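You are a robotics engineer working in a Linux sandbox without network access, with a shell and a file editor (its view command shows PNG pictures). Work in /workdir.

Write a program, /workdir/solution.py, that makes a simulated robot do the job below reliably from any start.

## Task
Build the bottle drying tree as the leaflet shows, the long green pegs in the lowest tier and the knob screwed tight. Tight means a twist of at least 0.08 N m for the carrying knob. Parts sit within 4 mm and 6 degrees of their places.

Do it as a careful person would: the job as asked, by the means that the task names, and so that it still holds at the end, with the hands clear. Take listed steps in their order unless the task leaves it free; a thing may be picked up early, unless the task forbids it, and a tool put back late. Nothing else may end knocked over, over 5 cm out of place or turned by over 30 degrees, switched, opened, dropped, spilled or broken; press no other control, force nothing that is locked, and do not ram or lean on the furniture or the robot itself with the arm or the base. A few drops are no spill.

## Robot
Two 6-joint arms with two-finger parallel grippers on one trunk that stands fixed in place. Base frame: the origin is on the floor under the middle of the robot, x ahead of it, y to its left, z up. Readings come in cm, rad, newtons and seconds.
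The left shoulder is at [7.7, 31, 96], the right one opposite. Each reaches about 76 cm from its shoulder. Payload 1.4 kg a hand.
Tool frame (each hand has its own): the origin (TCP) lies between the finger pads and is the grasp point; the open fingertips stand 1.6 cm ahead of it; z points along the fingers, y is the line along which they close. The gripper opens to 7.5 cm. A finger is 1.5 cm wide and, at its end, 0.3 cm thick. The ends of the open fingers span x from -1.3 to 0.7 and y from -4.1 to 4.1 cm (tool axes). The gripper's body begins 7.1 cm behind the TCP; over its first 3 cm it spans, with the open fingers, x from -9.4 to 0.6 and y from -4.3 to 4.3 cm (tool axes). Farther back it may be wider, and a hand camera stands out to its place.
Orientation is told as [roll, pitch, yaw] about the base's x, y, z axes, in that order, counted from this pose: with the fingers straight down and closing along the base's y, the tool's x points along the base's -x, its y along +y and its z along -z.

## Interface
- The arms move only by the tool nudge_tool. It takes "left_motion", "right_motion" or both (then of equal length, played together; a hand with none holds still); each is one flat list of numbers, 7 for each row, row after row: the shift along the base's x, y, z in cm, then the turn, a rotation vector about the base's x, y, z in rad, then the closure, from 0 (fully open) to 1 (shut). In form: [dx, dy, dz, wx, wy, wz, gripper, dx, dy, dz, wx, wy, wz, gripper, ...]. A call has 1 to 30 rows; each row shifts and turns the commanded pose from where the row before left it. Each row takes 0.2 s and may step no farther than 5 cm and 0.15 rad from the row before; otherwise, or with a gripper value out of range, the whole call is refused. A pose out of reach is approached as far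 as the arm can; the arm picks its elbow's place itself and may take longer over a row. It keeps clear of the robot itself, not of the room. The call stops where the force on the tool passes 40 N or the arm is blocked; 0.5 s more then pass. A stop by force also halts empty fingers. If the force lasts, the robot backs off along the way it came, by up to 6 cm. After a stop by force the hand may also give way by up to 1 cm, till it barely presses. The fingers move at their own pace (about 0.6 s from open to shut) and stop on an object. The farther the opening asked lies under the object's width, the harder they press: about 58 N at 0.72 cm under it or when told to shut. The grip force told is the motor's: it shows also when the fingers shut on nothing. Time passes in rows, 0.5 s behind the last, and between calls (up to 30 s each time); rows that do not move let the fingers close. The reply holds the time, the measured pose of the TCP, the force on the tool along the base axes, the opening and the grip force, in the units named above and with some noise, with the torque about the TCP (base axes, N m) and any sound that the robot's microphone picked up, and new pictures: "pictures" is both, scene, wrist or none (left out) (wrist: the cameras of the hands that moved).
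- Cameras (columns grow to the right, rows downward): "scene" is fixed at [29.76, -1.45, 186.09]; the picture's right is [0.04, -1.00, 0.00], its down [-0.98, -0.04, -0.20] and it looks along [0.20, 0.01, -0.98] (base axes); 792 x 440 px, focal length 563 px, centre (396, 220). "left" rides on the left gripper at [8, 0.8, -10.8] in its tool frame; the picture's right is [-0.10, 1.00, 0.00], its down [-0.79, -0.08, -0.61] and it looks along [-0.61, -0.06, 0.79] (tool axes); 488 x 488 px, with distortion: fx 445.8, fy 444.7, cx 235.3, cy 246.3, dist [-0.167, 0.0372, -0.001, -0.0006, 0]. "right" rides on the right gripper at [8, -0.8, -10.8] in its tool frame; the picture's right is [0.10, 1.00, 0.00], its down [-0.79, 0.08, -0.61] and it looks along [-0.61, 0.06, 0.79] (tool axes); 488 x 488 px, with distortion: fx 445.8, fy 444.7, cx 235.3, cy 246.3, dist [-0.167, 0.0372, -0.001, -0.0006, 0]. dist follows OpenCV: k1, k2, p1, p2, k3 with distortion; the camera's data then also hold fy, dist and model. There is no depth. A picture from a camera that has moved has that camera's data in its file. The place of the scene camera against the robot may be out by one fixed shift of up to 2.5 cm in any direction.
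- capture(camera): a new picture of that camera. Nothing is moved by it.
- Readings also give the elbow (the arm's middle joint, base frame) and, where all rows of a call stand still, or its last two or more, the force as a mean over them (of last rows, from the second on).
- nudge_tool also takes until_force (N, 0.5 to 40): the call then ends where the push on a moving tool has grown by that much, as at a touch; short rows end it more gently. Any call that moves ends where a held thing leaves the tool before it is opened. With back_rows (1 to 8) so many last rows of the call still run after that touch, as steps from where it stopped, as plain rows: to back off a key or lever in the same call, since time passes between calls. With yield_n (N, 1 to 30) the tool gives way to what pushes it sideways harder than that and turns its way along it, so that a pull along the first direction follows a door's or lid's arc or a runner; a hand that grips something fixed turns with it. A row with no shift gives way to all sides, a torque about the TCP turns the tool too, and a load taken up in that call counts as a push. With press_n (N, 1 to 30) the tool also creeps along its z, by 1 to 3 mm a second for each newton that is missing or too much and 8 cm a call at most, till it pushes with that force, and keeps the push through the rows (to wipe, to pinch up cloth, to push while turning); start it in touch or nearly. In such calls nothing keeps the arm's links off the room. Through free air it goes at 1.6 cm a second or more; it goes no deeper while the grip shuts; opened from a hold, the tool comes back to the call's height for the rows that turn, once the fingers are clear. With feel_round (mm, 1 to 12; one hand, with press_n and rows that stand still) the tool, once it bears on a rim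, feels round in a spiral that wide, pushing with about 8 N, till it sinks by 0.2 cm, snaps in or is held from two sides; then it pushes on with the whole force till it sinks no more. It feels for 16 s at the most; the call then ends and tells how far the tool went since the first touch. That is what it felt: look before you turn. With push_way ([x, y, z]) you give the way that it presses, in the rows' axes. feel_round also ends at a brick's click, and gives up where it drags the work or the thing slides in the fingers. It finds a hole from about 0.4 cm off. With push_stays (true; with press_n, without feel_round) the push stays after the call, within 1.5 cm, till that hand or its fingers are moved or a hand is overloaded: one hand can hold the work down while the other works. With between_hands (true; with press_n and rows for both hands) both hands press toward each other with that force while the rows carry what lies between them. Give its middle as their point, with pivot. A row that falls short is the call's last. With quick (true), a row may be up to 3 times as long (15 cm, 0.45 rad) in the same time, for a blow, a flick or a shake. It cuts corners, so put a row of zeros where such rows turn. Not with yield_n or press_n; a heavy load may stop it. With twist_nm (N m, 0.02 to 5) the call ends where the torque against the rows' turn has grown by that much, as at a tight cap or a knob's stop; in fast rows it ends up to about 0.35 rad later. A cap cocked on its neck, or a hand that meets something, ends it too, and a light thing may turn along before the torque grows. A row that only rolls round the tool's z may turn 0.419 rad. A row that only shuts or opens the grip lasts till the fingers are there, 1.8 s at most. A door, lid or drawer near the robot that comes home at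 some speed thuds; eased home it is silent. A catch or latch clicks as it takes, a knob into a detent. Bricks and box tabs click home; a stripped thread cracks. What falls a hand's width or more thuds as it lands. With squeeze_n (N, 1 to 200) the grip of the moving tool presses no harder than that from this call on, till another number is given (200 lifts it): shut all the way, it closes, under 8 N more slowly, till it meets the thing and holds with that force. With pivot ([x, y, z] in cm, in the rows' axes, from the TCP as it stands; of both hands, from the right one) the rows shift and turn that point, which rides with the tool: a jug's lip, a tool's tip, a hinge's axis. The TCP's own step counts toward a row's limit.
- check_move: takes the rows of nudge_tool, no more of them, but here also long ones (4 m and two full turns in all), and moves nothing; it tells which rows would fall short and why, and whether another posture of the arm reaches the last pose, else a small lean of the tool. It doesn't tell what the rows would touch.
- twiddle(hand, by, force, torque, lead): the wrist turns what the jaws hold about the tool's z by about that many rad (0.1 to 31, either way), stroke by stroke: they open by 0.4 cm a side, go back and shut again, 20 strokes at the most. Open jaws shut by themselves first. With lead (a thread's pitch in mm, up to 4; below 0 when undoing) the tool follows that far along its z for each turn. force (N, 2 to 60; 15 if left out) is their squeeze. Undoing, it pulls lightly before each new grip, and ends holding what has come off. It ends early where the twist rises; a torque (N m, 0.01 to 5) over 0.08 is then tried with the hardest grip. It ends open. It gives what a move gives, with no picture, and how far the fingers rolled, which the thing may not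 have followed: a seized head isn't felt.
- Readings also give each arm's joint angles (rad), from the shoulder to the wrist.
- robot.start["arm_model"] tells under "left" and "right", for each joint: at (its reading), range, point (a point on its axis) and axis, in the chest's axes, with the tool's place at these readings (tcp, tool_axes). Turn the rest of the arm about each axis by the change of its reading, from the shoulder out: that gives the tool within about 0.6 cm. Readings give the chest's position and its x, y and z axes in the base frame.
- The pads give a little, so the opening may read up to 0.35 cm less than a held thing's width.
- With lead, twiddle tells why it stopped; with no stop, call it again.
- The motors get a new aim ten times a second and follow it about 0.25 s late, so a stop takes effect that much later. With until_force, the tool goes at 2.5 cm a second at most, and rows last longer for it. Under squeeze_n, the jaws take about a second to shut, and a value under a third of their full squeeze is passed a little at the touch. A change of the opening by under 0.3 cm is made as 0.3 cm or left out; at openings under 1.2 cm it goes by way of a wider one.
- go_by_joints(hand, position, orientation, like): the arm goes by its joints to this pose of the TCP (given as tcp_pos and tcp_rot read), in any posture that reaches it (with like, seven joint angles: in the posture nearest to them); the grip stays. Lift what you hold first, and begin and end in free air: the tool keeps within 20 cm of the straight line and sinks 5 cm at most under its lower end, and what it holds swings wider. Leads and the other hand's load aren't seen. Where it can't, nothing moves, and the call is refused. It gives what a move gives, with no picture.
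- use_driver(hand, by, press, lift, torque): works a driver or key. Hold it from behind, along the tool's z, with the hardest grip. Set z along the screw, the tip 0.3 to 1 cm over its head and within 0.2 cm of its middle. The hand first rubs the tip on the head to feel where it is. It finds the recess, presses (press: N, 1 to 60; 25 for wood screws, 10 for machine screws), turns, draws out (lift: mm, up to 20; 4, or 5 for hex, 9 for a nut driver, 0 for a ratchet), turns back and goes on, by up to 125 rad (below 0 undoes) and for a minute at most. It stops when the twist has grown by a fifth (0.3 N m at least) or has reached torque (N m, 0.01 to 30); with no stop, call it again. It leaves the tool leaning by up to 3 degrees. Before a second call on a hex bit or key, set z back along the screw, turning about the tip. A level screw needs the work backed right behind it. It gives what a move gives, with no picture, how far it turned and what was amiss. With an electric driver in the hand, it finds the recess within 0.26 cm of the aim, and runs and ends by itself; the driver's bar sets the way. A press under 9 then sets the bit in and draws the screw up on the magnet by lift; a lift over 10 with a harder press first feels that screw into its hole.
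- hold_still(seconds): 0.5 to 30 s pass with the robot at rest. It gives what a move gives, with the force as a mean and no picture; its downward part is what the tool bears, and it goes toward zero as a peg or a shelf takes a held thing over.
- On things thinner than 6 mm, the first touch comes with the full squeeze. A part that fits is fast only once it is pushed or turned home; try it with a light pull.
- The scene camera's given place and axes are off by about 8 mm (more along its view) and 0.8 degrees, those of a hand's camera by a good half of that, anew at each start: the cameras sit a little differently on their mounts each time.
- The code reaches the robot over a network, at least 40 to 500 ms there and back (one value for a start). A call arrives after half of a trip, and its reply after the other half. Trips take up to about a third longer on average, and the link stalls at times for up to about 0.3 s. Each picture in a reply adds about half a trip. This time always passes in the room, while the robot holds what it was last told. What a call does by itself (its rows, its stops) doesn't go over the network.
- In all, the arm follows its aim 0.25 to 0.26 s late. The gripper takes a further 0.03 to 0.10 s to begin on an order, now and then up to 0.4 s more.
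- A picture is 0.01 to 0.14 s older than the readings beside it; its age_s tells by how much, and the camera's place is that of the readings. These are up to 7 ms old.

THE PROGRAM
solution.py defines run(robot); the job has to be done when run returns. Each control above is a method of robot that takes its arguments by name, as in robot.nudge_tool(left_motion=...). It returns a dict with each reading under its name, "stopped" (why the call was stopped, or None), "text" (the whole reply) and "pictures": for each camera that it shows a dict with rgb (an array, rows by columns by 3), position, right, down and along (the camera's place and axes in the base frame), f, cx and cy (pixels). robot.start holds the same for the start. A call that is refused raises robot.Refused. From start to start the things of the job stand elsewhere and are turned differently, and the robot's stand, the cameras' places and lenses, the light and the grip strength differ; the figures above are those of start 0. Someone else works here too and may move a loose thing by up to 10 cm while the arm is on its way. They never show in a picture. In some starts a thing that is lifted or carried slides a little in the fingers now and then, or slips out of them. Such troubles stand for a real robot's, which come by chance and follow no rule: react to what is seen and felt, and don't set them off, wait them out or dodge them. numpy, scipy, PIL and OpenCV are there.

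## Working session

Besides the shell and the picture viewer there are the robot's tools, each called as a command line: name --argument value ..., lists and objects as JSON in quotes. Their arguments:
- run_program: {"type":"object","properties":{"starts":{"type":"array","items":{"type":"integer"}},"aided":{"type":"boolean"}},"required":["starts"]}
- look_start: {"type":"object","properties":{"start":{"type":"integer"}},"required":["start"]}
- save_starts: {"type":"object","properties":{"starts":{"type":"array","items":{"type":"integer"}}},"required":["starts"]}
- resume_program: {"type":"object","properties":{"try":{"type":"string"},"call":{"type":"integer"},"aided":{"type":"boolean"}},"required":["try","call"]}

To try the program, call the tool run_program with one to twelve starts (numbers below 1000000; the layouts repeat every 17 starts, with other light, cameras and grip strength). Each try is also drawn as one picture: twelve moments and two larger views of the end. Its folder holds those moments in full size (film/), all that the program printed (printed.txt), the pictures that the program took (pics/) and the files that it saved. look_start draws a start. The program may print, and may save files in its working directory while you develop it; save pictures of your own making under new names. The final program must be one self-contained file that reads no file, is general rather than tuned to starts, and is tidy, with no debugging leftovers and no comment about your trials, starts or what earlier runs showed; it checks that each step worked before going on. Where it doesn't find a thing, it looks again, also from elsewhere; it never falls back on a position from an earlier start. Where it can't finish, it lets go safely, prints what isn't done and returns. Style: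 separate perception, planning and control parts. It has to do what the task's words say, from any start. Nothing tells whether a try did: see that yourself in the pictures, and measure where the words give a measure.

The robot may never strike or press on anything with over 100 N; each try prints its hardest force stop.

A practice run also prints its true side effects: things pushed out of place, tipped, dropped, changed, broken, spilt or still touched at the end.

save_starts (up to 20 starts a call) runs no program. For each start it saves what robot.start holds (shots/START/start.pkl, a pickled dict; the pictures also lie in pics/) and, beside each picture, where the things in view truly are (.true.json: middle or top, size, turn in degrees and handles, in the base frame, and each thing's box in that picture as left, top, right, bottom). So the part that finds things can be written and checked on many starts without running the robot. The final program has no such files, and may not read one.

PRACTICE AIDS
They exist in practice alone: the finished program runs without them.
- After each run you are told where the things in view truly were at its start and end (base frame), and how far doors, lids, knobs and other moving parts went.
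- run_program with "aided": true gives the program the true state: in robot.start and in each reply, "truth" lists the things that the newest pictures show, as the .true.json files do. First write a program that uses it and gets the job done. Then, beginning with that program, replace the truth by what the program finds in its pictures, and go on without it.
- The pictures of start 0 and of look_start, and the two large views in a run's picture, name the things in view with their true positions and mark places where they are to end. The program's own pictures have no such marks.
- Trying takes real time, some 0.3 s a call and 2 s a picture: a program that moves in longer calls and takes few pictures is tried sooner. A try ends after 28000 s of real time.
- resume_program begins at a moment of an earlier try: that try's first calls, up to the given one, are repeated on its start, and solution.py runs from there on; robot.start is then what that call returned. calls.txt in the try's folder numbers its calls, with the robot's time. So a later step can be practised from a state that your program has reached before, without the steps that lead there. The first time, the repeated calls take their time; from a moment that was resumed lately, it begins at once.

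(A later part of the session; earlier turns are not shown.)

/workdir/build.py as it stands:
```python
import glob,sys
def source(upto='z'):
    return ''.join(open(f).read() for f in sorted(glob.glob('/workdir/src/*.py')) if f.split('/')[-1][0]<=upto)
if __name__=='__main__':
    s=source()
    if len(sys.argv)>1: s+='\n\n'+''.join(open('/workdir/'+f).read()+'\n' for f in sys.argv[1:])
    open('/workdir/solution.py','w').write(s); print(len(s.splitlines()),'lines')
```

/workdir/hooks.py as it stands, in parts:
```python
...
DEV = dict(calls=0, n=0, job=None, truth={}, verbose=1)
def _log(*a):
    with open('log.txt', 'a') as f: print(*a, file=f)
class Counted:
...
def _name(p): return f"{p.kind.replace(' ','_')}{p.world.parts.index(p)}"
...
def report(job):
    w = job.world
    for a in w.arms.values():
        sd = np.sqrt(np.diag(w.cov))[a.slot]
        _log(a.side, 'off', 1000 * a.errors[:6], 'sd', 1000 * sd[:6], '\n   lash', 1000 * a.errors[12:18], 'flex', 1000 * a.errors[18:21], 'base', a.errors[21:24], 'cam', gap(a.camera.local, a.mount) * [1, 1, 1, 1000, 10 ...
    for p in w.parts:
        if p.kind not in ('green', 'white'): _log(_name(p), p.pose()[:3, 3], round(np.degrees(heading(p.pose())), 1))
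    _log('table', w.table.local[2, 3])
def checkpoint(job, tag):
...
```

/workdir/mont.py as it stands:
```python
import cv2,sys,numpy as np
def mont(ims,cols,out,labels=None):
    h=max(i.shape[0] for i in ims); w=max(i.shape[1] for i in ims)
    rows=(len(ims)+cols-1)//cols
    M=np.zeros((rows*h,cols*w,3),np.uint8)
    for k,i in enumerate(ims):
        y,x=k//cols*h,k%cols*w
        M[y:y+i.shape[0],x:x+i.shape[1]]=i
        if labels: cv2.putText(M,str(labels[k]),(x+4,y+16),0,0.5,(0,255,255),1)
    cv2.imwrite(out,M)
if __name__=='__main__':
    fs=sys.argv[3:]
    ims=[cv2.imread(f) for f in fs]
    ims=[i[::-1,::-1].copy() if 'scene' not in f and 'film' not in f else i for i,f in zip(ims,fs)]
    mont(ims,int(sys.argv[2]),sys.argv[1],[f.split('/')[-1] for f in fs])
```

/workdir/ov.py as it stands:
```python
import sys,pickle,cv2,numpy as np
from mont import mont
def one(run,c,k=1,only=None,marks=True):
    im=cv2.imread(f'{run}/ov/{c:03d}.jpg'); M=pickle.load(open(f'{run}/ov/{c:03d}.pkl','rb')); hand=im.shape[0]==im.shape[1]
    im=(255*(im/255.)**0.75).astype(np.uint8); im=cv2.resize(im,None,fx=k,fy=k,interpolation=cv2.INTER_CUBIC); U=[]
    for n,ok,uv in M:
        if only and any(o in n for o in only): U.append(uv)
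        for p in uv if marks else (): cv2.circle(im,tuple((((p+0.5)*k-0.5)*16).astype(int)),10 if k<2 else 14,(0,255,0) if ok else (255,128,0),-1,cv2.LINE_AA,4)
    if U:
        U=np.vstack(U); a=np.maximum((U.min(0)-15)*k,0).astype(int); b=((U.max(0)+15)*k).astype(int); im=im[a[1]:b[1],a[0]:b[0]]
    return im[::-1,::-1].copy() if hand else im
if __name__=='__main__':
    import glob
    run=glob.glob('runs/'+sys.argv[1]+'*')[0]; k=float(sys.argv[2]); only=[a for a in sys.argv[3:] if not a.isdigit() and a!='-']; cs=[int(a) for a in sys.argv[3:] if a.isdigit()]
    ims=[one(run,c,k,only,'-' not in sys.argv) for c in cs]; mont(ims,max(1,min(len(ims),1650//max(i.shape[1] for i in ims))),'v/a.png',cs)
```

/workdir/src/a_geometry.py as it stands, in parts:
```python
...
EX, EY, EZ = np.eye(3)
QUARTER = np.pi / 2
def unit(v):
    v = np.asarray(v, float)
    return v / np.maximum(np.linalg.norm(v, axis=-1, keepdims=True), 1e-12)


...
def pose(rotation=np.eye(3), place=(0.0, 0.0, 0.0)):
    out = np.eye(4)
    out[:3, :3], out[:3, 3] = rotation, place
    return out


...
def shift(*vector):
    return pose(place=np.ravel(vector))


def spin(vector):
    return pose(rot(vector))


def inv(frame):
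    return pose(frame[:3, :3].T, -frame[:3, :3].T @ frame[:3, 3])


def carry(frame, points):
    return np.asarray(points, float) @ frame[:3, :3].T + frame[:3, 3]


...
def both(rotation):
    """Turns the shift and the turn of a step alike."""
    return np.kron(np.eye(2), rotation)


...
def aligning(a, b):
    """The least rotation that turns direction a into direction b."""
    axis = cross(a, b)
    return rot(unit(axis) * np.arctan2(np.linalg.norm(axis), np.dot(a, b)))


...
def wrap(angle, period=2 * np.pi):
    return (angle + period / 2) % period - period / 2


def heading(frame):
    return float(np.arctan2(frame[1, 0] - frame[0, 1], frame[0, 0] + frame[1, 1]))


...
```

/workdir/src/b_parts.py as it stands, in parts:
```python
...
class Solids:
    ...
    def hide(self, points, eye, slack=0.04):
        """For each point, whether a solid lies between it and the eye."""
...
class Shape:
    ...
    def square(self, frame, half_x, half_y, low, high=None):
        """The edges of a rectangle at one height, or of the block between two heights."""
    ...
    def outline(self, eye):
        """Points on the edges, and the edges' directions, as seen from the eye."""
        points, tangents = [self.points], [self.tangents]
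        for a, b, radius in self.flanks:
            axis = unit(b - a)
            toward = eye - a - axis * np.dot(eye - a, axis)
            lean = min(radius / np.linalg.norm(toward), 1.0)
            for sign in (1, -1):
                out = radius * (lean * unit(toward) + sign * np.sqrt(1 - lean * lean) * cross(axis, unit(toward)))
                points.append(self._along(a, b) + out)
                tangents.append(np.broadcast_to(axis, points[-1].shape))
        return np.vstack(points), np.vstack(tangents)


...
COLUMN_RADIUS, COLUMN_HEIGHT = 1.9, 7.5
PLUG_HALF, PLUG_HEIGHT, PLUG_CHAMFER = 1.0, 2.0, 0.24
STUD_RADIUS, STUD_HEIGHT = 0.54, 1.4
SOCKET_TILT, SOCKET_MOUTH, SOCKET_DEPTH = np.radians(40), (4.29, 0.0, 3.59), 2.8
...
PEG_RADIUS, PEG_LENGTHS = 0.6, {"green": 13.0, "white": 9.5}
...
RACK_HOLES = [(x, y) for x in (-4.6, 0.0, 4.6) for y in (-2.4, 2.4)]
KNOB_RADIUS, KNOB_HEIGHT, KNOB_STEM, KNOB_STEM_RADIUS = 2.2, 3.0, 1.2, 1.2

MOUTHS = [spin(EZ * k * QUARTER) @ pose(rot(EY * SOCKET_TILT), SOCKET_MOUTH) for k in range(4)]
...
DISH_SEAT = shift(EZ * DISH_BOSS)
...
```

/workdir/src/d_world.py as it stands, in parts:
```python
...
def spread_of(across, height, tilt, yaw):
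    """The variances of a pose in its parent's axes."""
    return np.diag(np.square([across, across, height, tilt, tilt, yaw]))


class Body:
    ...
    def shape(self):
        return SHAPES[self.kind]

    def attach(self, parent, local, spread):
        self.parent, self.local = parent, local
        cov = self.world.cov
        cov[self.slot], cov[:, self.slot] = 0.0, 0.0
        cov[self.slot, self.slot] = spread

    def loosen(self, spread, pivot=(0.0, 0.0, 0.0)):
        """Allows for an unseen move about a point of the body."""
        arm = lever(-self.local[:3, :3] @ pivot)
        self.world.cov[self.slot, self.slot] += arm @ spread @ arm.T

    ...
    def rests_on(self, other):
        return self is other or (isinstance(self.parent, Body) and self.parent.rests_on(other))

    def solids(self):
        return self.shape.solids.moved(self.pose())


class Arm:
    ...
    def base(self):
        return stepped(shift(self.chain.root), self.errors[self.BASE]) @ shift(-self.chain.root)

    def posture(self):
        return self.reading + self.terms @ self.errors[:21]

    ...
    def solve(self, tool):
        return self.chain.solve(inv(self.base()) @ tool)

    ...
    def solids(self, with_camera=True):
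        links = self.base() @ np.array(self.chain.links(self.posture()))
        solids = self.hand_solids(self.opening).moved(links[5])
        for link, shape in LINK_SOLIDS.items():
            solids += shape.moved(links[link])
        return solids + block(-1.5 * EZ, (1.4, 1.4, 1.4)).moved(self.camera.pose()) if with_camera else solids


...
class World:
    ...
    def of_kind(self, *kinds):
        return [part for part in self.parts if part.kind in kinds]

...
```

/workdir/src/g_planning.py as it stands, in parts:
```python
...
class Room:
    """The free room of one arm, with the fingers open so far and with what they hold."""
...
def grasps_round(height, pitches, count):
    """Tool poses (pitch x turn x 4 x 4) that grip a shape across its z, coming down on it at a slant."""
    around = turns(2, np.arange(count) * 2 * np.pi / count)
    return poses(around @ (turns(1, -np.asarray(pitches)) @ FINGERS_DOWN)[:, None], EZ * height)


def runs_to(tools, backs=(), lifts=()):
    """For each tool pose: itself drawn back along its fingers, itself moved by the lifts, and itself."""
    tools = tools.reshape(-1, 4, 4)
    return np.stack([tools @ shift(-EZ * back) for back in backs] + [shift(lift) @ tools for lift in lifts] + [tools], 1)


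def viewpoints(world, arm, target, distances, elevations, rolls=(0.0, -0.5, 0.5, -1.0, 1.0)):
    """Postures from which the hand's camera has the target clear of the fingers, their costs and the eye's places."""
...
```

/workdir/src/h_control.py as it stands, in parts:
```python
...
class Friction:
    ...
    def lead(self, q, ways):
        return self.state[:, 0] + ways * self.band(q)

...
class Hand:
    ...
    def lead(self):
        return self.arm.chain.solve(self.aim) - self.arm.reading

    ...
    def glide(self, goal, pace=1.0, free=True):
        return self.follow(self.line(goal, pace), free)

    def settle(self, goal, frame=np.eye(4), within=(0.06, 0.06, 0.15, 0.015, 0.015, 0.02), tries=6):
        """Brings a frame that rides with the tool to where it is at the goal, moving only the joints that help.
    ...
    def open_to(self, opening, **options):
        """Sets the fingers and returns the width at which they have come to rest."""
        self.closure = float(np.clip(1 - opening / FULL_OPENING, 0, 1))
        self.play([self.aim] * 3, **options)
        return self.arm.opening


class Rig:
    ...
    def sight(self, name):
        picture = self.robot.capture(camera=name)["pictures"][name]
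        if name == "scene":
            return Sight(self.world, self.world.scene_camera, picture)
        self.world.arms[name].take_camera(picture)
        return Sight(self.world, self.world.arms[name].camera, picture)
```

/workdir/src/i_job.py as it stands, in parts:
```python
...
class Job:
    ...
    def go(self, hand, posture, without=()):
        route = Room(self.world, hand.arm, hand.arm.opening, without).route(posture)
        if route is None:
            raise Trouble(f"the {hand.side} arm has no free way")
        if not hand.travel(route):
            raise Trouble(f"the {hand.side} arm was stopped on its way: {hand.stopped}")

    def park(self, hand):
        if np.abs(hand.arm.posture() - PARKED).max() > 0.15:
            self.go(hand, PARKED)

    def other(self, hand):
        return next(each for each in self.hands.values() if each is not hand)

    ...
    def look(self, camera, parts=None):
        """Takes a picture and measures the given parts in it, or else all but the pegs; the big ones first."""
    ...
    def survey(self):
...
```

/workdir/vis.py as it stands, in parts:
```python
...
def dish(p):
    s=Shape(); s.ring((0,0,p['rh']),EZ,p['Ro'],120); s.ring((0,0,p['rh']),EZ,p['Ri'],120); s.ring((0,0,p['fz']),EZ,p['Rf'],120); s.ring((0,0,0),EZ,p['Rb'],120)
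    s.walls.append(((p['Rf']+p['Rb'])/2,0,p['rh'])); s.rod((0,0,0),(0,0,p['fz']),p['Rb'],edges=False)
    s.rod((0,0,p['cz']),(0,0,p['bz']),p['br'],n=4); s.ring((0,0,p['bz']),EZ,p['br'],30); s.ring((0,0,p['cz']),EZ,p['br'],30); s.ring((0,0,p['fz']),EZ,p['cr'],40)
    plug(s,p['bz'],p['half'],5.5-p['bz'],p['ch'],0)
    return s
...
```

```bash
cd /workdir && cat runs/006_start11/log.txt | cut -c1-150 | head -120
```

```text
   c3 bare_dish0   ok  sh1.00 q0.83 t1.00 s1.8 mm[-2.5  0.4 -3.9] deg[ 0.9 -0.4  0.1]
   c3 rack1        ok  sh1.00 q0.87 t0.92 s2.8 mm[ 2.9 -0.5 -0.5] deg[0.7 3.  4.7]
   c3 rack8        ok  sh1.00 q0.81 t0.89 s2.2 mm[-4.4  1.2 -0.1] deg[ 1.  -0.3  0.7]
   c3 bare_tier15  ok  sh1.00 q0.80 t1.00 s1.4 mm[0.4 1.3 8.4] deg[-0.6 -0.6 -2.2]
   c3 bare_tier16  ok  sh1.00 q0.75 t1.00 s0.6 mm[-0.4 -2.6  3.6] deg[-0.2 -0.4 -1.9]
   c3 bare_tier17  ok  sh1.00 q0.85 t1.00 s1.1 mm[ 0.1 -0.1  6.4] deg[-0.1 -2.2 -5.9]
   c3 knob18       ok  sh1.00 q0.82 t1.00 s0.5 mm[2.1 2.2 3. ] deg[ 0.4  0.2 -0.1]
   c5 bare_dish0   ok  sh0.88 q0.80 t1.00 s1.7 mm[-10.4 -31.1 -19. ] deg[ 2.  -1.2 -2. ]
   c5 rack8        ok  sh0.78 q0.92 t1.00 s0.8 mm[-6.4  0.1 -3. ] deg[-0.8 -1.4  1. ]
   c5 bare_tier17  ok  sh0.42 q0.80 t0.85 s0.5 mm[-1.4 -0.2 -0. ] deg[ 0.1  0.1 -0. ]
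   c5 knob18       ok  sh1.00 q0.70 t0.79 s1.0 mm[1.  0.6 1. ] deg[-0.  -0.   0.1]
   c7 bare_dish0   ok  sh0.97 q0.77 t1.00 s0.6 mm[ 3.1 -1.3 -3.4] deg[0.3 0.3 0.2]
   c7 bare_tier15  ok  sh1.00 q0.86 t1.00 s1.8 mm[2.5 1.7 0.7] deg[-0.2  0.3 -0.1]
   c10 bare_dish0   ok  sh0.73 q0.96 t1.00 s0.4 mm[0.1 0.  0.9] deg[0.2 0.2 0.1]
   c10 rack1        ok  sh0.16 q0.99 t1.00 s0.1 mm[ 0.2 -0.6 -0.2] deg[-0.   0.  -0.2]
   c13 bare_dish0   ok  sh0.97 q0.77 t1.00 s0.3 mm[0.  0.6 0.3] deg[-0.  -0.1 -0.1]
   c13 rack1        ok  sh0.24 q0.99 t1.00 s1.0 mm[-0.4 -1.1 -0.8] deg[-0.6  0.5 -0.4]
   c13 rack8        ok  sh0.56 q0.97 t1.00 s0.7 mm[-0.1  0.9  0.4] deg[-0.1  0.  -0.1]
   c13 bare_tier15  ok  sh0.50 q0.82 t1.00 s0.9 mm[ 0.4 -0.3  0.7] deg[-0.2  0.2 -0.2]
   c13 bare_tier17  ok  sh0.42 q0.81 t0.94 s0.1 mm[-0.1 -0.   0.6] deg[ 0. -0.  0.]
   c13 knob18       ok  sh1.00 q0.71 t0.84 s1.0 mm[-0.5  0.4  0.5] deg[-0. -0. -0.]
   c15 bare_dish0   ok  sh0.96 q0.77 t1.00 s0.5 mm[-0.1 -0.  -0.2] deg[ 0.1 -0.1  0. ]
   c15 rack1        ok  sh0.15 q0.97 t1.00 s0.6 mm[ 0.6 -0.2  0.1] deg[ 0. -0.  0.]
   c15 rack8        ok  sh0.87 q0.97 t1.00 s0.8 mm[-1.1  0.7 -0.2] deg[-0.1 -0.1  0.1]
   c15 bare_tier17  ok  sh0.39 q0.71 t0.70 s0.4 mm[-0.5 -0.2  0. ] deg[-0.1 -0.1  0.1]
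   c15 knob18       ok  sh1.00 q0.66 t0.84 s0.5 mm[0.2 0.3 0.2] deg[-0.  0.  0.]
   c17 bare_dish0   ok  sh0.85 q0.79 t1.00 s0.6 mm[-0.7 -0.9 -0.6] deg[ 0.1 -0.1  0. ]
   c17 rack1        ok  sh0.21 q0.86 t1.00 s0.4 mm[ 0.3  0.3 -0.1] deg[0.  0.  0.1]
   c17 rack8        ok  sh0.32 q0.98 t1.00 s0.3 mm[-0.1  0.3  0.3] deg[-0.   0.1 -0.1]
   c17 knob18       ok  sh0.43 q0.66 t1.00 s0.2 mm[ 0.2 -0.3 -0.1] deg[0. 0. 0.]
   c19 bare_dish0   ok  sh0.65 q0.81 t1.00 s1.8 mm[-0.1 -1.3 -0.8] deg[-0.1  0.  -0.1]
   c19 rack1        ok  sh0.70 q0.99 t1.00 s1.2 mm[-0.3 -0.1 -0.6] deg[-0.1  0.   0. ]
   c21 bare_dish0   ok  sh0.46 q0.74 t1.00 s0.5 mm[-0.  -1.2  0. ] deg[0.1 0.  0.1]
   c21 rack1        ok  sh0.77 q0.98 t1.00 s1.8 mm[0.2 0.6 0.1] deg[-0.1  0.   0.2]
   c21 bare_tier16  ok  sh0.53 q0.86 t0.93 s1.2 mm[1.1 0.5 1. ] deg[-0.   0.4 -0.4]
   c23 bare_tier15  ok  sh0.57 q0.85 t1.00 s3.2 mm[ 2.1 -0.9  2.2] deg[-0.  -0.   0.2]
   c23 bare_tier16  ok  sh1.00 q0.89 t0.99 s3.3 mm[ 0.8 -0.6  0.6] deg[-0.1  0.   0. ]
   c25 rack1        ok  sh0.30 q0.98 t1.00 s0.1 mm[-0.2 -0.1  0. ] deg[ 0.  -0.  -0.1]
   c25 bare_tier15  ok  sh0.64 q0.88 t1.00 s0.6 mm[-0.4  0.3  0. ] deg[-0.1 -0.   0. ]
   c25 bare_tier16  ok  sh1.00 q0.87 t1.00 s0.6 mm[ 0.  -0.   0.4] deg[-0.1  0.   0.1]
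   c28 bare_dish0   ok  sh0.88 q0.78 t1.00 s0.6 mm[9.4 4.1 1.2] deg[-0.9  0.2  1.2]
   c28 rack1        ok  sh0.24 q0.89 t1.00 s1.6 mm[-8.9  1.   6.3] deg[ 0.8 -1.6  1.5]
   c28 bare_tier15  ok  sh1.00 q0.82 t1.00 s1.7 mm[ 0.2 -0.   2.2] deg[ 0.  -0.1  0.1]
   c28 bare_tier16  ok  sh0.98 q0.79 t1.00 s0.8 mm[-0.   0.1  1.3] deg[ 0.  -0.1  0. ]
   c30 bare_dish0   ok  sh0.98 q0.79 t1.00 s4.7 mm[ 11.6 -10.   -7.6] deg[0.8 1.  0.8]
   c30 bare_tier15  ok  sh1.00 q0.81 t1.00 s1.6 mm[-0.4  1.6  2.3] deg[-0.2 -0.2  0.2]
   c30 knob18       ok  sh0.27 q0.67 t1.00 s0.3 mm[-0.6 -0.3 -0.4] deg[-0.  -0.   0.1]
   c33 bare_dish0   ok  sh0.74 q0.94 t1.00 s1.3 mm[ 4.9  0.6 -2.1] deg[-0.1  0.2  0.2]
   c33 rack8        BAD sh0.12 q1.00 t1.00 s0.3 mm[-0.7 -0.4 -0.2] deg[ 0.  -0.1  0.1]
   c36 bare_dish0   ok  sh0.98 q0.74 t1.00 s1.8 mm[ 2.  -3.9 -2.3] deg[0.3 0.1 0.2]
   c36 rack1        ok  sh0.84 q0.98 t1.00 s0.5 mm[-0.2  0.1 -0. ] deg[ 0.  -0.1  0. ]
   c36 bare_tier15  ok  sh1.00 q0.78 t1.00 s1.0 mm[ 0.4 -0.2  0.7] deg[0.1 0.  0.1]
   c36 bare_tier16  ok  sh1.00 q0.82 t1.00 s0.7 mm[ 0.3 -0.3  0.5] deg[0.1 0.  0. ]
   c38 bare_dish0   ok  sh0.98 q0.78 t1.00 s1.1 mm[ 1.4  0.6 -0.4] deg[-0.1  0.2  0.1]
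   c38 rack1        ok  sh0.35 q0.98 t1.00 s0.5 mm[0.4 0.6 0.5] deg[-0.1 -0.1  0.1]
   c38 bare_tier15  ok  sh0.90 q0.80 t1.00 s0.5 mm[ 0.1 -0.4  0.4] deg[ 0.1 -0.  -0. ]
   c38 bare_tier16  ok  sh0.77 q0.81 t0.97 s0.2 mm[-0.  -0.3  0.1] deg[ 0.  0. -0.]
   c40 bare_dish0   ok  sh0.92 q0.76 t1.00 s1.6 mm[ 0.7  0.9 -0.7] deg[-0.1  0.1 -0.1]
   c40 rack1        ok  sh0.32 q1.00 t1.00 s0.2 mm[ 0.1  0.2 -0.1] deg[0. 0. 0.]
   c40 bare_tier15  ok  sh0.47 q0.82 t1.00 s1.1 mm[ 0.5 -0.4 -0. ] deg[0.1 0.  0. ]
   c40 bare_tier16  ok  sh0.21 q0.78 t0.85 s0.2 mm[ 0.1 -0.2 -0.1] deg[ 0.  0. -0.]
   c42 rack8        ok  sh0.85 q0.98 t1.00 s2.3 mm[-0.6 -1.2 -1.7] deg[-0.  -0.  -0.1]
   c42 bare_tier17  BAD sh0.13 q0.96 t1.00 s0.1 mm[-0.2  0.   0.1] deg[-0.   0.1 -0.1]
   c42 knob18       ok  sh0.68 q0.74 t0.91 s0.5 mm[ 0.5 -0.2 -0.1] deg[ 0.   0.1 -0. ]
   c44 bare_dish0   ok  sh0.56 q0.67 t1.00 s0.7 mm[ 0.5 -1.  -0.1] deg[-0.   0.1  0. ]
   c44 rack8        ok  sh0.64 q0.99 t0.99 s2.5 mm[ 0.5  0.9 -0.8] deg[ 0.  0. -0.]
   c44 knob18       ok  sh1.00 q0.65 t0.92 s3.8 mm[0.6 0.6 1.1] deg[-0.   0.1 -0. ]
   c46 bare_tier17  ok  sh1.00 q0.91 t1.00 s1.6 mm[-1.   0.3  1.3] deg[-0.3 -0.1 -0.1]
   c48 bare_tier17  ok  sh1.00 q0.96 t1.00 s0.8 mm[0.8 0.1 0.7] deg[-0.  0. -0.]
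   c48 knob18       ok  sh0.64 q0.65 t0.54 s2.8 mm[ 1.1 -0.2 -1. ] deg[0.1 0.  0.1]
   c50 rack8        ok  sh0.18 q0.98 t1.00 s0.8 mm[ 1.  -0.   0.1] deg[ 0.   0.2 -0.1]
   c50 bare_tier17  ok  sh0.41 q0.87 t1.00 s0.2 mm[0.3 0.  0.1] deg[-0.   0.1 -0. ]
   c50 knob18       ok  sh1.00 q0.67 t0.76 s2.0 mm[ 0.2 -0.6 -0.6] deg[-0.  -0.  -0.1]
left off [  7.62  -6.69  -0.41 -39.81  21.19   2.85] sd [ 8.16  5.73 13.8  13.62  2.67  8.09] 
   lash [-1.52  0.05 -0.08 -0.1  -0.49 -0.14] flex [0.63 1.27 2.95] base [-0.53 -0.93  0.02] cam [-0.18 -0.1  -0.07  2.94  3.8   0.33]
right off [ -2.46  -3.57  -5.91  21.77   0.25 -49.88] sd [ 8.18  5.84 11.99 10.61  2.47  8.03] 
   lash [-0.84 -0.14 -0.07 -0.04 -0.13 -0.23] flex [0.71 1.19 2.97] base [ 0.61 -0.61 -0.24] cam [-0.63  0.16  0.21  7.42 -9.69 -2.79]
dish0 [48.97  1.47 73.84] 0.0
rack1 [42.77 26.8  73.85] 91.3
rack8 [ 51.92 -29.52  73.84] 82.9
tier15 [67.91 22.73 73.84] 2.1
tier16 [56.45 39.01 73.84] 17.4
top_tier17 [ 61.28 -46.83  73.84] 81.2
knob18 [ 66.22 -30.35  73.85] 0.0
table 73.84534331285711
== CHECKPOINT 51 survey t=146.6 cpu=11
dish0 [5.2 5.1 4.6 3.7 3.1 2.7 2.6 2.4 2.2 2.1 2.1 2.  2.  1.9 1.8 1.8 1.8 1.8 1.7 1.8 1.9 2.  2.  2.1 2.4 2.6 3.  3.5 4.2 4.8]
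green9 [4.66 5.  ]
white10 [0. 4.]
green11 [4.95 5.  ]
white12 [0. 4.]
white13 [0. 5.]
white14 [0.63 5.  ]
top_tier17 [0.6 0.3]
tier15 [0.57 1.41]
white2 [0.63 8.  ]
white3 [0. 7.]
green4 [5.21 6.  ]
white5 [0. 5.]
green6 [5. 5.]
white7 [0.12 4.  ]
tier16 [0.24 1.54]
```

```bash
cd /workdir && python3 ov.py 006 4 knob 44 50 42 - && cp v/a.png v/b.png && python3 ov.py 006 4 knob 44 50 42 && python3 -c "
import cv2,numpy as np
a,b=cv2.imread('v/a.png'),cv2.imread('v/b.png'); b=(255*(b/255.)**0.7).astype('uint8'); cv2.imwrite('v/a.png',np.vstack([b,a]))"
```

```text
(no output)
```

View /workdir/v/a.png

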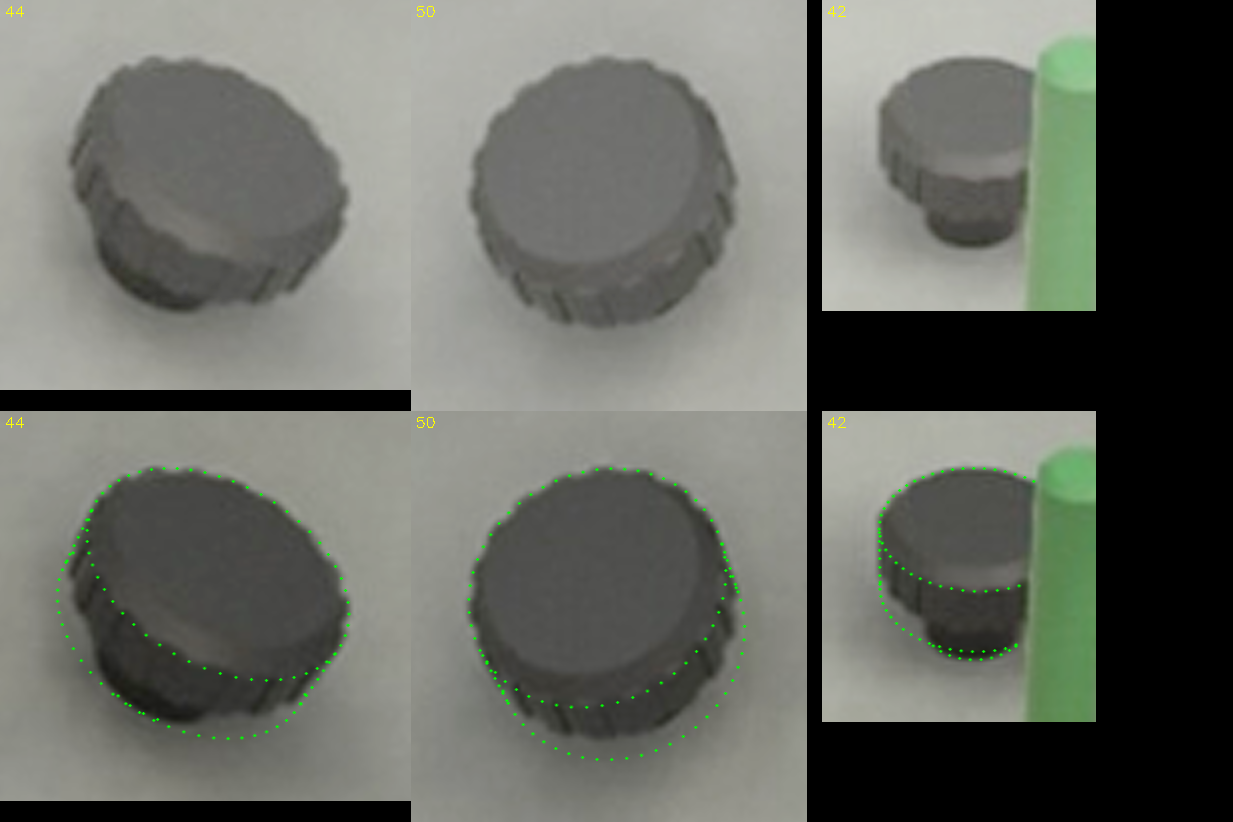

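```bash
cd /workdir && python3 - <<'E'
s=open('src/b_parts.py').read()
s=s.replace("KNOB_RADIUS, KNOB_HEIGHT, KNOB_STEM, KNOB_STEM_RADIUS = 2.2, 3.0, 1.2, 1.2","KNOB_RADIUS, KNOB_HEIGHT, KNOB_STEM, KNOB_STEM_RADIUS = 2.17, 3.0, 1.95, 1.15")
s=s.replace("lean = min(radius / np.linalg.norm(toward), 1.0)","lean = radius / max(np.linalg.norm(toward), radius)")
open('src/b_parts.py','w').write(s)
s=open('src/g_planning.py').read()
s+='''

class Handling:
    """How a kind of part is gripped, and how it goes into its seat."""

    def __init__(self, height, width, opening, pitches, best_pitch, symmetry, depth):
        self.height, self.width, self.opening, self.symmetry, self.depth = height, width, opening, symmetry, depth
        self.grasps = grasps_round(height, np.radians(pitches), TURN_COUNT)
        self.preference = 2.0 * np.radians(np.array(pitches) - best_pitch) ** 2


TURN_COUNT, STAND_OFF = 36, 8.0
HANDLING = {kind: Handling(6.4, 2 * COLUMN_RADIUS, 6.0, range(15, 76, 5), 30, 4, PLUG_HEIGHT) for kind in ("tier", "top tier")}
HANDLING.update({kind: Handling(length - 2.0, 2 * PEG_RADIUS, 2.8, range(-5, 41, 5), 8, TURN_COUNT, SOCKET_DEPTH)
                 for kind, length in PEG_LENGTHS.items()})
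HANDLING["knob"] = Handling(2.5, 2 * KNOB_RADIUS, 6.3, range(15, 66, 5), 35, TURN_COUNT, STUD_HEIGHT)


def grasp_costs(world, arm, kind, frame, without, rise):
    """For each grasp (pitch x turn), the cost of having it on such a part at the frame, with the ways in and out."""
    handling = HANDLING[kind]
    runs = runs_to(frame @ handling.grasps, (STAND_OFF, STAND_OFF / 2), [frame[:3, 2] * rise, frame[:3, 2] * rise / 2])
    costs = Room(world, arm, handling.opening, without, loaded=False).costs(runs, 0.25)
    return costs.reshape(handling.grasps.shape[:2])


def best_transfer(kind, at_pick, at_seat):
    """The grasp that serves best at both ends: its cost, and the tool's pose on the part and on the seat."""
    handling = HANDLING[kind]
    rolls = range(0, TURN_COUNT, TURN_COUNT // handling.symmetry)
    totals = at_pick + handling.preference[:, None] + np.array([np.roll(at_seat, -roll, 1) for roll in rolls])
    roll, pitch, turn = np.unravel_index(totals.argmin(), totals.shape)
    return totals.min(), handling.grasps[pitch, turn], handling.grasps[pitch, (turn + rolls[roll]) % TURN_COUNT]


def watching_post(world, arm, target, marks, other_eye=None):
    """A posture from which the hand's camera sees the marks well, across the other eye's line of sight."""
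    postures, costs, eyes = viewpoints(world, arm, target, (23.0, 28.0, 34.0), (10, 20, 30, 40, 50, 65), (0.0, -0.6, 0.6, -1.2, 1.2))
    if not len(postures):
        return None
    blockers = sum((each.solids() for each in world.arms.values() if each is not arm), world.solids())
    sights = unit(eyes - target)
    _, firsts, index = np.unique(np.round(sights, 3), axis=0, return_index=True, return_inverse=True)
    hidden = np.array([blockers.hide(marks + 1.2 * sights[k], eyes[k]).mean() for k in firsts])[index.ravel()]
    costs = costs + 4 * hidden + 0.06 * np.linalg.norm(eyes - target, axis=1) + 0.1 * np.abs(postures - arm.posture()).sum(1)
    if other_eye is not None:
        costs += 1.5 * (sights @ unit(other_eye - target)) ** 2
    return postures[costs.argmin()]
'''
open('src/g_planning.py','w').write(s)
s=open('src/i_job.py').read()
s+='''
    # ----- taking a part -----

    def pick(self, hand, part, grasp, rise):
        world, arm, handling = self.world, hand.arm, HANDLING[part.kind]
        hand.open_to(handling.opening)
        self.go(hand, arm.solve(part.pose() @ grasp @ shift(-EZ * STAND_OFF)))
        self.look(hand.side, [part.parent, part] if part.parent.kind == "rack" else [part])
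        hand.glide(part.pose() @ grasp @ shift(-EZ * 0.3), 1.5)
        left = hand.settle(part.pose() @ grasp, within=(0.15, 0.08, 0.15, 0.02, 0.03, 0.03))
        width = hand.open_to(0.0)
        _log("PICK", _name(part), "left", left, "width", width)
        local = inv(arm.pose()) @ part.pose()
        grip = local @ shift(EZ * handling.height)
        grip[1, 3] = 0.0
        grip[:3, :3] = aligning(grip[:3, 2], unit(grip[:3, 2] * [1, 0, 1])) @ grip[:3, :3]
        axis = part.pose()[:3, 2]
        part.attach(arm, grip @ shift(-EZ * handling.height), np.zeros((6, 6)))
        self.loosen_grip(part)
        hand.glide(shift(axis * rise) @ arm.pose(), 1.0, free=False)

    def loosen_grip(self, part):
        spread = np.diag(np.square([0.2, 0.08, 0.25, 0.015, 0.05, 0.015]))
        if HANDLING[part.kind].symmetry == 4:
            spread[3:, 3:] += 0.04 ** 2 * np.outer(part.local[:3, 2], part.local[:3, 2])
        part.loosen(spread, EZ * HANDLING[part.kind].height)

    # ----- putting a part into its seat -----

    def holding_at(self, part, frame, near):
        """The tool's pose with the held part at the frame, turned by its symmetry to lie nearest to another pose."""
        turn = heading(inv(frame) @ near @ part.local)
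        period = 2 * np.pi / HANDLING[part.kind].symmetry
        if HANDLING[part.kind].symmetry == 4:
            turn = np.round(turn / period) * period
        return frame @ spin(EZ * turn) @ inv(part.local)
'''
open('src/i_job.py','w').write(s)
E
cat > x2.py <<'E'
def off(job, part, base, seat):
    g = inv(base.pose() @ seat) @ part.pose(); a = g[:3, 2]
    return f"xyz_mm {np.round(g[:3,3]*10,1)} tilt {np.round(np.degrees(a[:2]),1)} yaw {np.degrees(wrap(heading(g),QUARTER)):.1f}"
def mate(job, hand, part, base, seat, near):
    w = job.world; H = HANDLING[part.kind]; helper = job.other(hand)
    goal = lambda h: job.holding_at(part, base.pose() @ seat @ shift(EZ * (H.depth + h)), base.pose() @ seat @ near)
    job.go(hand, hand.arm.solve(goal(3.0)))
    chain = [p for p in w.parts if base.rests_on(p)]
    job.look(hand.side, chain + [part]); _log('own', off(job, part, base, seat))
    marks = carry(base.pose() @ seat, [EZ * (H.depth + h) for h in (0, 1, 2, 3, 4)])
    job.go(helper, watching_post(w, helper.arm, marks[2], marks, hand.arm.camera.pose()[:3, 3]))
    job.look(helper.side, chain + [part]); _log('helper', off(job, part, base, seat))
    tol = (0.05, 0.05, 0.2, 0.015, 0.015, 0.02)
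    hand.glide(goal(0.7), 0.7); _log('glided', off(job, part, base, seat))
    for k in range(2):
        c = DEV['calls']; e = hand.settle(goal(0.5), part.local, tol); _log('settled', e, DEV['calls'] - c, off(job, part, base, seat))
        job.look(helper.side, chain + [part]); job.look(hand.side, chain + [part]); _log('looked', off(job, part, base, seat))
    e = hand.settle(goal(0.4), part.local, tol); _log('settled', e, off(job, part, base, seat))
    for h in (0.0, -0.4, -1.0, -H.depth, -H.depth - 0.5, -H.depth - 1.0):
        hand.glide(goal(h), 0.3, free=False)
        _log('step', h, off(job, part, base, seat), job.rig.reply[hand.side + '_force'], job.rig.reply.get(hand.side + '_mean force'), 1000 * hand.lead())
    chain[0].loosen(spread_of(0.3, 0, 0, 0.02)); job.loosen_grip(part)
    job.look(helper.side, chain + [part]); _log('looked', off(job, part, base, seat))
    hand.glide(hand.arm.pose(), 0.3, free=False)
    hand.open_to(H.opening)
    local = inv(base.pose() @ seat) @ part.pose()
    part.attach(base, seat @ spin(EZ * np.round(heading(local) / QUARTER) * QUARTER), spread_of(0.05, 0.4, 0.01, 0.03 if H.symmetry == 4 else 0))
    if H.symmetry != 4: part.attach(base, part.local, both(seat[:3, :3]) @ spread_of(0.03, 0.6, 0.02, 0) @ both(seat[:3, :3]).T)
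    hand.glide(hand.arm.pose() @ shift(-EZ * STAND_OFF), 1.5)
    job.look(helper.side, chain + [part]); job.look(hand.side, chain + [part]); _log('released', off(job, part, base, seat))
    job.park(helper)
def run(robot):
    robot = Counted(robot); job = Job(robot)
    job.survey(); report(job); checkpoint(job, 'survey')
    w = job.world; dish = w.of_kind('dish')[0]; hand = job.hands['left']
    tier = min(w.of_kind('tier'), key=lambda p: p.pose()[0, 3])
    cost, grasp, near = best_transfer('tier', grasp_costs(w, hand.arm, 'tier', tier.pose(), [tier], 4.0), grasp_costs(w, hand.arm, 'tier', dish.pose() @ DISH_SEAT, [], 5.0))
    _log('cost', cost, 'pitch', np.degrees(np.arccos(-grasp[2, 2])))
    job.pick(hand, tier, grasp, 4.0); checkpoint(job, 'picked')
    mate(job, hand, tier, dish, DISH_SEAT, near); checkpoint(job, 'tier')
    best = None
    for m in MOUTHS:
        seat = m @ shift(-EZ * SOCKET_DEPTH); cs = grasp_costs(w, hand.arm, 'green', tier.pose() @ seat, [], 5.8)
        for peg in w.of_kind('green'):
            c = best_transfer('green', grasp_costs(w, hand.arm, 'green', peg.pose(), [peg], 4.0), cs)
            _log('socket az', np.degrees(heading(tier.pose() @ m)), _name(peg), c[0], np.degrees(np.arccos(-c[1][2, 2])))
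            if best is None or c[0] < best[0]: best = (*c, peg, seat)
    _, grasp, near, peg, seat = best
    job.pick(hand, peg, grasp, 4.0); checkpoint(job, 'picked')
    mate(job, hand, peg, tier, seat, near); checkpoint(job, 'peg')
E
python3 build.py hooks.py x2.py && python3 -c "import solution"
```

```text
1608 lines
```

run_program --starts '[11]' --aided true

```text
start 11: the program ran to its end; ended at 299 s after 146 calls; force stops 0; side effects: none; picture: runs/007_start11/film.png
truly, at the start (base frame, cm): drip dish middle [48.7, 2.3, 76.7], turned 1.0 degrees; tree tier middle [67.5, 23.6, 78.7], turned -88.0 degrees; long bottle peg middle [53.6, -33.5, 81.3], turned -97.0 degrees; long bottle peg middle [54.2, -28.9, 81.3], turned -97.0 degrees; long bottle peg middle [44.7, 32.3, 81.3], turned -89.0 degrees; long bottle peg middle [44.9, 27.7, 81.3], turned -89.0 degrees; tree tier middle [56.1, 39.8, 78.7], turned 18.0 degrees; short bottle peg middle [48.8, -32.9, 79.5], turned -97.0 degrees; short bottle peg middle [49.4, -28.3, 79.5], turned -97.0 degrees; short bottle peg middle [49.9, -23.8, 79.5], turned -97.0 degrees; short bottle peg middle [54.7, -24.3, 79.5], turned -97.0 degrees; top tier middle [61.2, -45.8, 78.4], turned -9.0 degrees; short bottle peg middle [40.2, 22.9, 79.5], turned -89.0 degrees; short bottle peg middle [40.1, 27.5, 79.5], turned -89.0 degrees; short bottle peg middle [39.9, 32.1, 79.5], turned -89.0 degrees; short bottle peg middle [45.0, 23.1, 79.5], turned -89.0 degrees
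truly, at the end (base frame, cm): drip dish middle [49.9, 2.1, 76.7], turned 1.0 degrees; tree tier middle [67.5, 23.6, 78.7], turned -88.0 degrees; long bottle peg middle [53.6, -33.5, 81.3], turned -97.0 degrees; long bottle peg middle [54.2, -28.9, 81.3], turned -97.0 degrees; long bottle peg middle [44.7, 32.3, 81.3], turned -89.0 degrees; long bottle peg middle [42.9, 1.9, 84.1], turned -89.0 degrees; tree tier middle [49.9, 2.1, 82.2], turned 1.0 degrees; short bottle peg middle [48.8, -32.9, 79.5], turned -97.0 degrees; short bottle peg middle [49.4, -28.3, 79.5], turned -97.0 degrees; short bottle peg middle [49.9, -23.8, 79.5], turned -97.0 degrees; short bottle peg middle [54.7, -24.3, 79.5], turned -97.0 degrees; top tier middle [61.2, -45.8, 78.4], turned -9.0 degrees; short bottle peg middle [40.1, 22.9, 79.5], turned -89.0 degrees; short bottle peg middle [40.0, 27.5, 79.5], turned -89.0 degrees; short bottle peg middle [39.9, 32.1, 79.5], turned -89.0 degrees; short bottle peg middle [44.9, 23.1, 79.5], turned -89.0 degrees
```

```bash
cd /workdir && sed -n '/CHECKPOINT.*survey/,$p' runs/007_start11/log.txt | cut -c1-200
```

```text
== CHECKPOINT 51 survey t=147.6 cpu=11
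cost 0.04471576780492656 pitch 29.999999999999993
   c54 tier16       ok  sh0.92 q0.83 t0.98 s1.6 mm[-1.2 -0.2 -0.3] deg[-0.1 -0.2  0.1]
PICK tier16 left 1.3774398906882779 width 3.7
== CHECKPOINT 63 picked t=167.5 cpu=11
   c65 dish0        ok  sh0.25 q0.90 t1.00 s0.3 mm[ 0.1 -0.3 -0.4] deg[ 0.1  0.7 -0.3]
   c65 tier16       ok  sh0.90 q0.69 t1.00 s0.4 mm[ 0.4  1.1 -1. ] deg[-0.1  0.   0.3]
own xyz_mm [-3.   3.3 46.6] tilt [ 0.4 -0.7] yaw -0.8
   c67 dish0        ok  sh0.60 q0.82 t1.00 s1.6 mm[ 1.1 -0.3  0. ] deg[-0.2  0.2  0.1]
   c67 tier16       ok  sh0.77 q0.79 t1.00 s5.8 mm[ 0.4 -0.8  1.2] deg[-0.   0.1  0.1]
helper xyz_mm [-3.7  3.2 46.2] tilt [ 0.6 -0.8] yaw -1.0
glided xyz_mm [-1.2 -1.3 27.6] tilt [ 0.3 -0.2] yaw -0.3
settled 5.303521996641017 6 xyz_mm [-2.   1.6 23.6] tilt [ 0.2 -0.7] yaw -0.2
   c75 dish0        ok  sh0.53 q0.81 t1.00 s1.6 mm[-0.1  0.4 -0.1] deg[-0.1  0.  -0. ]
   c75 tier16       ok  sh0.74 q0.77 t1.00 s1.1 mm[ 0.9 -0.6  0.4] deg[-0.1 -0.   0.3]
   c76 dish0        ok  sh0.27 q0.87 t1.00 s1.2 mm[ 0.5 -0.1 -0.3] deg[ 0.  -0.   0.1]
   c76 tier16       ok  sh0.89 q0.68 t1.00 s1.7 mm[-0.2  0.3 -0. ] deg[-0.  -0.1 -0.1]
looked xyz_mm [-2.8  1.9 22.8] tilt [ 0.4 -0.7] yaw -0.2
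settled 0.8326773270725403 5 xyz_mm [-0.1 -0.1 25.7] tilt [-0.3 -0.5] yaw 0.1
   c82 dish0        ok  sh0.55 q0.80 t1.00 s0.7 mm[-0.1  0.2 -0.1] deg[-0.  0. -0.]
   c82 tier16       ok  sh0.74 q0.79 t1.00 s1.0 mm[0.  0.  0.5] deg[-0.1 -0.   0. ]
   c83 dish0        ok  sh0.27 q0.89 t1.00 s0.7 mm[-0.1 -0.2 -0. ] deg[ 0.1  0.  -0. ]
   c83 tier16       ok  sh0.89 q0.67 t1.00 s0.8 mm[-0.1  0.1  0. ] deg[-0.  -0.1 -0.1]
looked xyz_mm [-0.1  0.2 25.6] tilt [-0.3 -0.4] yaw 0.1
settled 5.2935031169425715 xyz_mm [-2.   1.6 21.1] tilt [ 0.4 -0.9] yaw 0.3
step 0.0 xyz_mm [-1.3  0.7 18.7] tilt [ 0.1 -0.1] yaw 0.2 [2.9, -2.6, -1.5] None [ -5.25 -23.29  -1.57 -11.16  -5.29  -4.61]
step -0.4 xyz_mm [ 0.5  0.1 17.2] tilt [-0.1  0.2] yaw 0.2 [0.0, -0.6, 0.1] None [ -2.47  16.07   1.21 -10.24  -1.32  -4.35]
step -1.0 xyz_mm [-0.7  0.2  9.2] tilt [-0.  -0.1] yaw 0.0 [0.2, -0.6, -0.5] None [ 5.65 13.58 -1.6  -8.95  8.94 -2.67]
step -2.0 xyz_mm [0.1 0.9 0.2] tilt [-0.1 -0. ] yaw 0.1 [0.3, -0.4, 1.8] None [ -3.08  14.59   0.76 -11.46  -3.4   -1.14]
step -2.5 xyz_mm [-0.3 -0.4  0.1] tilt [-0.2  0.1] yaw -0.0 [0.8, -1.0, 5.7] None [  5.7   22.2    7.17 -23.35  -3.12   8.99]
step -3.0 xyz_mm [ 0.4  0.6 -0.1] tilt [-0.1  0.1] yaw 0.1 [-0.3, -0.7, 6.7] None [ -2.71  28.92  15.93 -39.32  -3.15  -2.79]
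   c96 dish0        ok  sh0.38 q0.82 t1.00 s0.1 mm[-0.1  0.1 -0.1] deg[ 0. -0.  0.]
   c96 tier16       ok  sh0.58 q0.84 t1.00 s0.2 mm[-0.1  0.3  0.2] deg[-0.3 -0.2  0.3]
looked xyz_mm [0.4 0.9 0.2] tilt [ 0.1 -0.3] yaw 0.0
   c100 dish0        ok  sh0.38 q0.81 t1.00 s0.2 mm[0.  0.1 0. ] deg[0. 0. 0.]
   c100 tier16       ok  sh0.94 q0.78 t1.00 s0.5 mm[-0.3  0.4  0.3] deg[-0.1 -0.   0.1]
   c101 dish0        ok  sh0.27 q0.97 t1.00 s0.1 mm[ 0.2 -0.2 -0.2] deg[0. 0. 0.]
   c101 tier16       ok  sh0.85 q0.79 t1.00 s2.8 mm[-0.3 -0.4  0.6] deg[-0.2 -0.1 -0.2]
released xyz_mm [ 0.2 -0.1  0.1] tilt [-0.  0.] yaw -0.0
== CHECKPOINT 102 tier t=227.3 cpu=14
socket az 0.8115958030829888 green4 inf 4.999999999999992
socket az 0.8115958030829888 green6 inf 4.999999999999992
socket az 0.8115958030829888 green9 inf 4.999999999999992
socket az 0.8115958030829888 green11 inf 4.999999999999992
socket az 90.81656369398561 green4 0.560198765739063 14.999999999999996
socket az 90.81656369398561 green6 0.5674036525907351 10.000000000000012
socket az 90.81656369398561 green9 inf 4.999999999999992
socket az 90.81656369398561 green11 inf 4.999999999999992
socket az -179.18833768438748 green4 0.4682235740237365 10.000000000000012
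socket az -179.18833768438748 green6 0.4703634623807005 10.000000000000012
socket az -179.18833768438748 green9 inf 4.999999999999992
socket az -179.18833768438748 green11 inf 4.999999999999992
socket az -89.19330556956167 green4 inf 4.999999999999992
socket az -89.19330556956167 green6 inf 4.999999999999992
socket az -89.19330556956167 green9 inf 4.999999999999992
socket az -89.19330556956167 green11 inf 4.999999999999992
   c105 rack1        ok  sh0.33 q0.99 t1.00 s0.6 mm[ 0.3  0.2 -0.6] deg[ 0.  -0.   0.1]
   c105 green4       ok  sh0.79 q0.75 t1.00 s0.9 mm[-0.  -0.   0.7] deg[-0.1 -0.2 -0.1]
PICK green4 left 0.6936759476260598 width 1.04
== CHECKPOINT 109 picked t=239.8 cpu=14
   c111 dish0        ok  sh0.30 q0.77 t1.00 s0.5 mm[ 0.3  0.4 -0.2] deg[-0.1  0.1 -0.1]
   c111 tier16       ok  sh0.74 q0.78 t1.00 s1.1 mm[0.1 0.  0.1] deg[-0.1 -0.2 -0. ]
   c111 green4       ok  sh0.65 q0.91 t0.99 s1.9 mm[ 0.4 -0.3  1.2] deg[0.9 0.2 0.2]
own xyz_mm [ 1.2  1.7 58.1] tilt [-0.4  0.8] yaw 0.0
   c113 dish0        ok  sh0.34 q0.64 t1.00 s1.0 mm[ 1.5 -0.5  0.4] deg[-0.   0.1  0.1]
   c113 tier16       ok  sh0.85 q0.75 t1.00 s1.2 mm[-0.1 -0.   0.6] deg[-0.1  0.1  0. ]
   c113 green4       ok  sh0.64 q0.95 t1.00 s1.2 mm[0.9 0.  0.2] deg[-0.  -0.2 -0.3]
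helper xyz_mm [ 2.2  2.3 59.1] tilt [-0.3  0.6] yaw -0.2
glided xyz_mm [ 1.8 -0.  34.2] tilt [-0.   0.1] yaw -0.1
settled 0.8125324224859923 3 xyz_mm [-0.1 -0.2 33.2] tilt [0.4 0.1] yaw 0.5
   c118 dish0        ok  sh0.33 q0.64 t1.00 s0.2 mm[ 0.1 -0.1 -0. ] deg[ 0. -0.  0.]
   c118 tier16       ok  sh0.82 q0.76 t1.00 s0.6 mm[-0.1  0.1  0.3] deg[-0.  0.  0.]
   c118 green4       ok  sh0.62 q0.97 t1.00 s2.4 mm[ 0.9 -0.3  1.1] deg[-0.1  0.  -0. ]
   c119 dish0        ok  sh0.34 q0.77 t1.00 s1.6 mm[ 0.3 -1.1 -0.7] deg[ 0.1  0.  -0. ]
   c119 tier16       ok  sh0.74 q0.81 t1.00 s0.6 mm[-0.1 -0.   0.3] deg[-0.   0.1 -0.1]
   c119 green4       ok  sh0.65 q0.79 t0.89 s0.8 mm[0.  0.  0.4] deg[-0.2 -0.  -0. ]
looked xyz_mm [-0.2 -0.6 33. ] tilt [ 0.5 -0.1] yaw 0.5
settled 1.873389103105938 6 xyz_mm [-0.4 -0.8 32.9] tilt [ 0.5 -0. ] yaw -0.7
   c126 dish0        ok  sh0.33 q0.65 t1.00 s0.4 mm[-0.   0.1 -0.2] deg[-0. -0.  0.]
   c126 tier16       ok  sh0.81 q0.79 t1.00 s0.6 mm[-0.1  0.1  0.1] deg[-0.  0. -0.]
   c126 green4       ok  sh0.62 q0.96 t1.00 s1.3 mm[ 0.5 -0.2  0.5] deg[-0.1 -0.   0. ]
   c127 dish0        ok  sh0.34 q0.77 t1.00 s0.8 mm[ 0.  -0.3 -0.5] deg[ 0. -0.  0.]
   c127 tier16       ok  sh0.74 q0.81 t1.00 s0.3 mm[0.  0.1 0.2] deg[-0.  0.  0.]
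   c127 green4       ok  sh0.65 q0.82 t0.89 s1.0 mm[ 0.  -0.   0.4] deg[-0.2 -0.  -0. ]
looked xyz_mm [-0.4 -1.1 32.7] tilt [ 0.5 -0.1] yaw -0.6
settled 3.4900088139931715 xyz_mm [-1.1  1.2 33. ] tilt [ 0.6 -0.4] yaw 0.4
step 0.0 xyz_mm [ 1.8 -2.1 28.5] tilt [-0.3  0.1] yaw -0.2 [-2.0, 1.9, 1.1] None [ -3.93  13.4  -17.7    7.54  -1.42  -6.07]
step -0.4 xyz_mm [-0.3 -0.3 25.7] tilt [-0.2 -0. ] yaw -0.1 [-1.7, 1.0, -0.6] None [ -5.52  13.36 -10.23 -20.47   9.94  -6.87]
step -1.0 xyz_mm [ 0.1 -1.4 18.5] tilt [-0.2  0.1] yaw 0.1 [-1.2, 0.0, 1.4] None [ -3.25  11.07   7.29 -18.99  -3.5   -9.01]
step -2.8 xyz_mm [-0.2 -0.6  3.2] tilt [-0.1  0.1] yaw -0.1 [-3.3, 1.2, 1.6] None [ -8.96  17.66 -11.55 -24.62  -7.95 -10.23]
step -3.3 xyz_mm [-4.6  1.5 -0.4] tilt [ 0.4 -0.2] yaw 0.0 [-3.7, 1.8, 2.5] None [ -8.57  21.81  -7.94 -20.64  -8.58  -5.42]
step -3.8 xyz_mm [-8.5  2.8 -4.1] tilt [ 1.  -0.5] yaw 0.3 [-3.4, -0.1, 3.9] None [ -8.38  27.55   6.53  -9.29 -11.32  -2.77]
   c140 dish0        ok  sh0.33 q0.58 t1.00 s14.6 mm[-9.8  5.4  1.5] deg[-0.  0.  0.]
   c140 tier16       ok  sh0.78 q0.79 t1.00 s0.8 mm[-0.2  0.2  0.2] deg[ 0.1  0.2 -0.1]
   c140 green4       ok  sh0.41 q1.00 t1.00 s1.2 mm[1.1 0.  2.5] deg[-0.3  0.6 -0. ]
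looked xyz_mm [-0.3 -1.3  3. ] tilt [ 1.2 -0.4] yaw 0.2
   c144 dish0        ok  sh0.33 q0.65 t1.00 s4.7 mm[-0.6  0.4  0.1] deg[-0.1 -0.1 -0. ]
   c144 tier16       ok  sh0.77 q0.79 t1.00 s6.3 mm[-0.5  0.4  0.1] deg[-0.1 -0.   0. ]
   c144 green4       ok  sh0.59 q0.93 t1.00 s3.2 mm[ 1.9  1.3 -0.6] deg[-0.4 -0.4 -1.4]
   c145 dish0        ok  sh0.35 q0.76 t1.00 s0.4 mm[ 0.4  0.  -0.3] deg[ 0.   0.1 -0. ]
   c145 tier16       ok  sh0.74 q0.86 t1.00 s1.0 mm[0.  0.1 0.3] deg[ 0.1  0.2 -0.1]
   c145 green4       ok  sh0.77 q0.85 t0.84 s1.7 mm[ 0.4 -0.3  0.3] deg[0.6 0.3 0.4]
released xyz_mm [-0.3 -0.1  2.2] tilt [1.4 0.4] yaw -0.0
== CHECKPOINT 146 peg t=299.2 cpu=17
```

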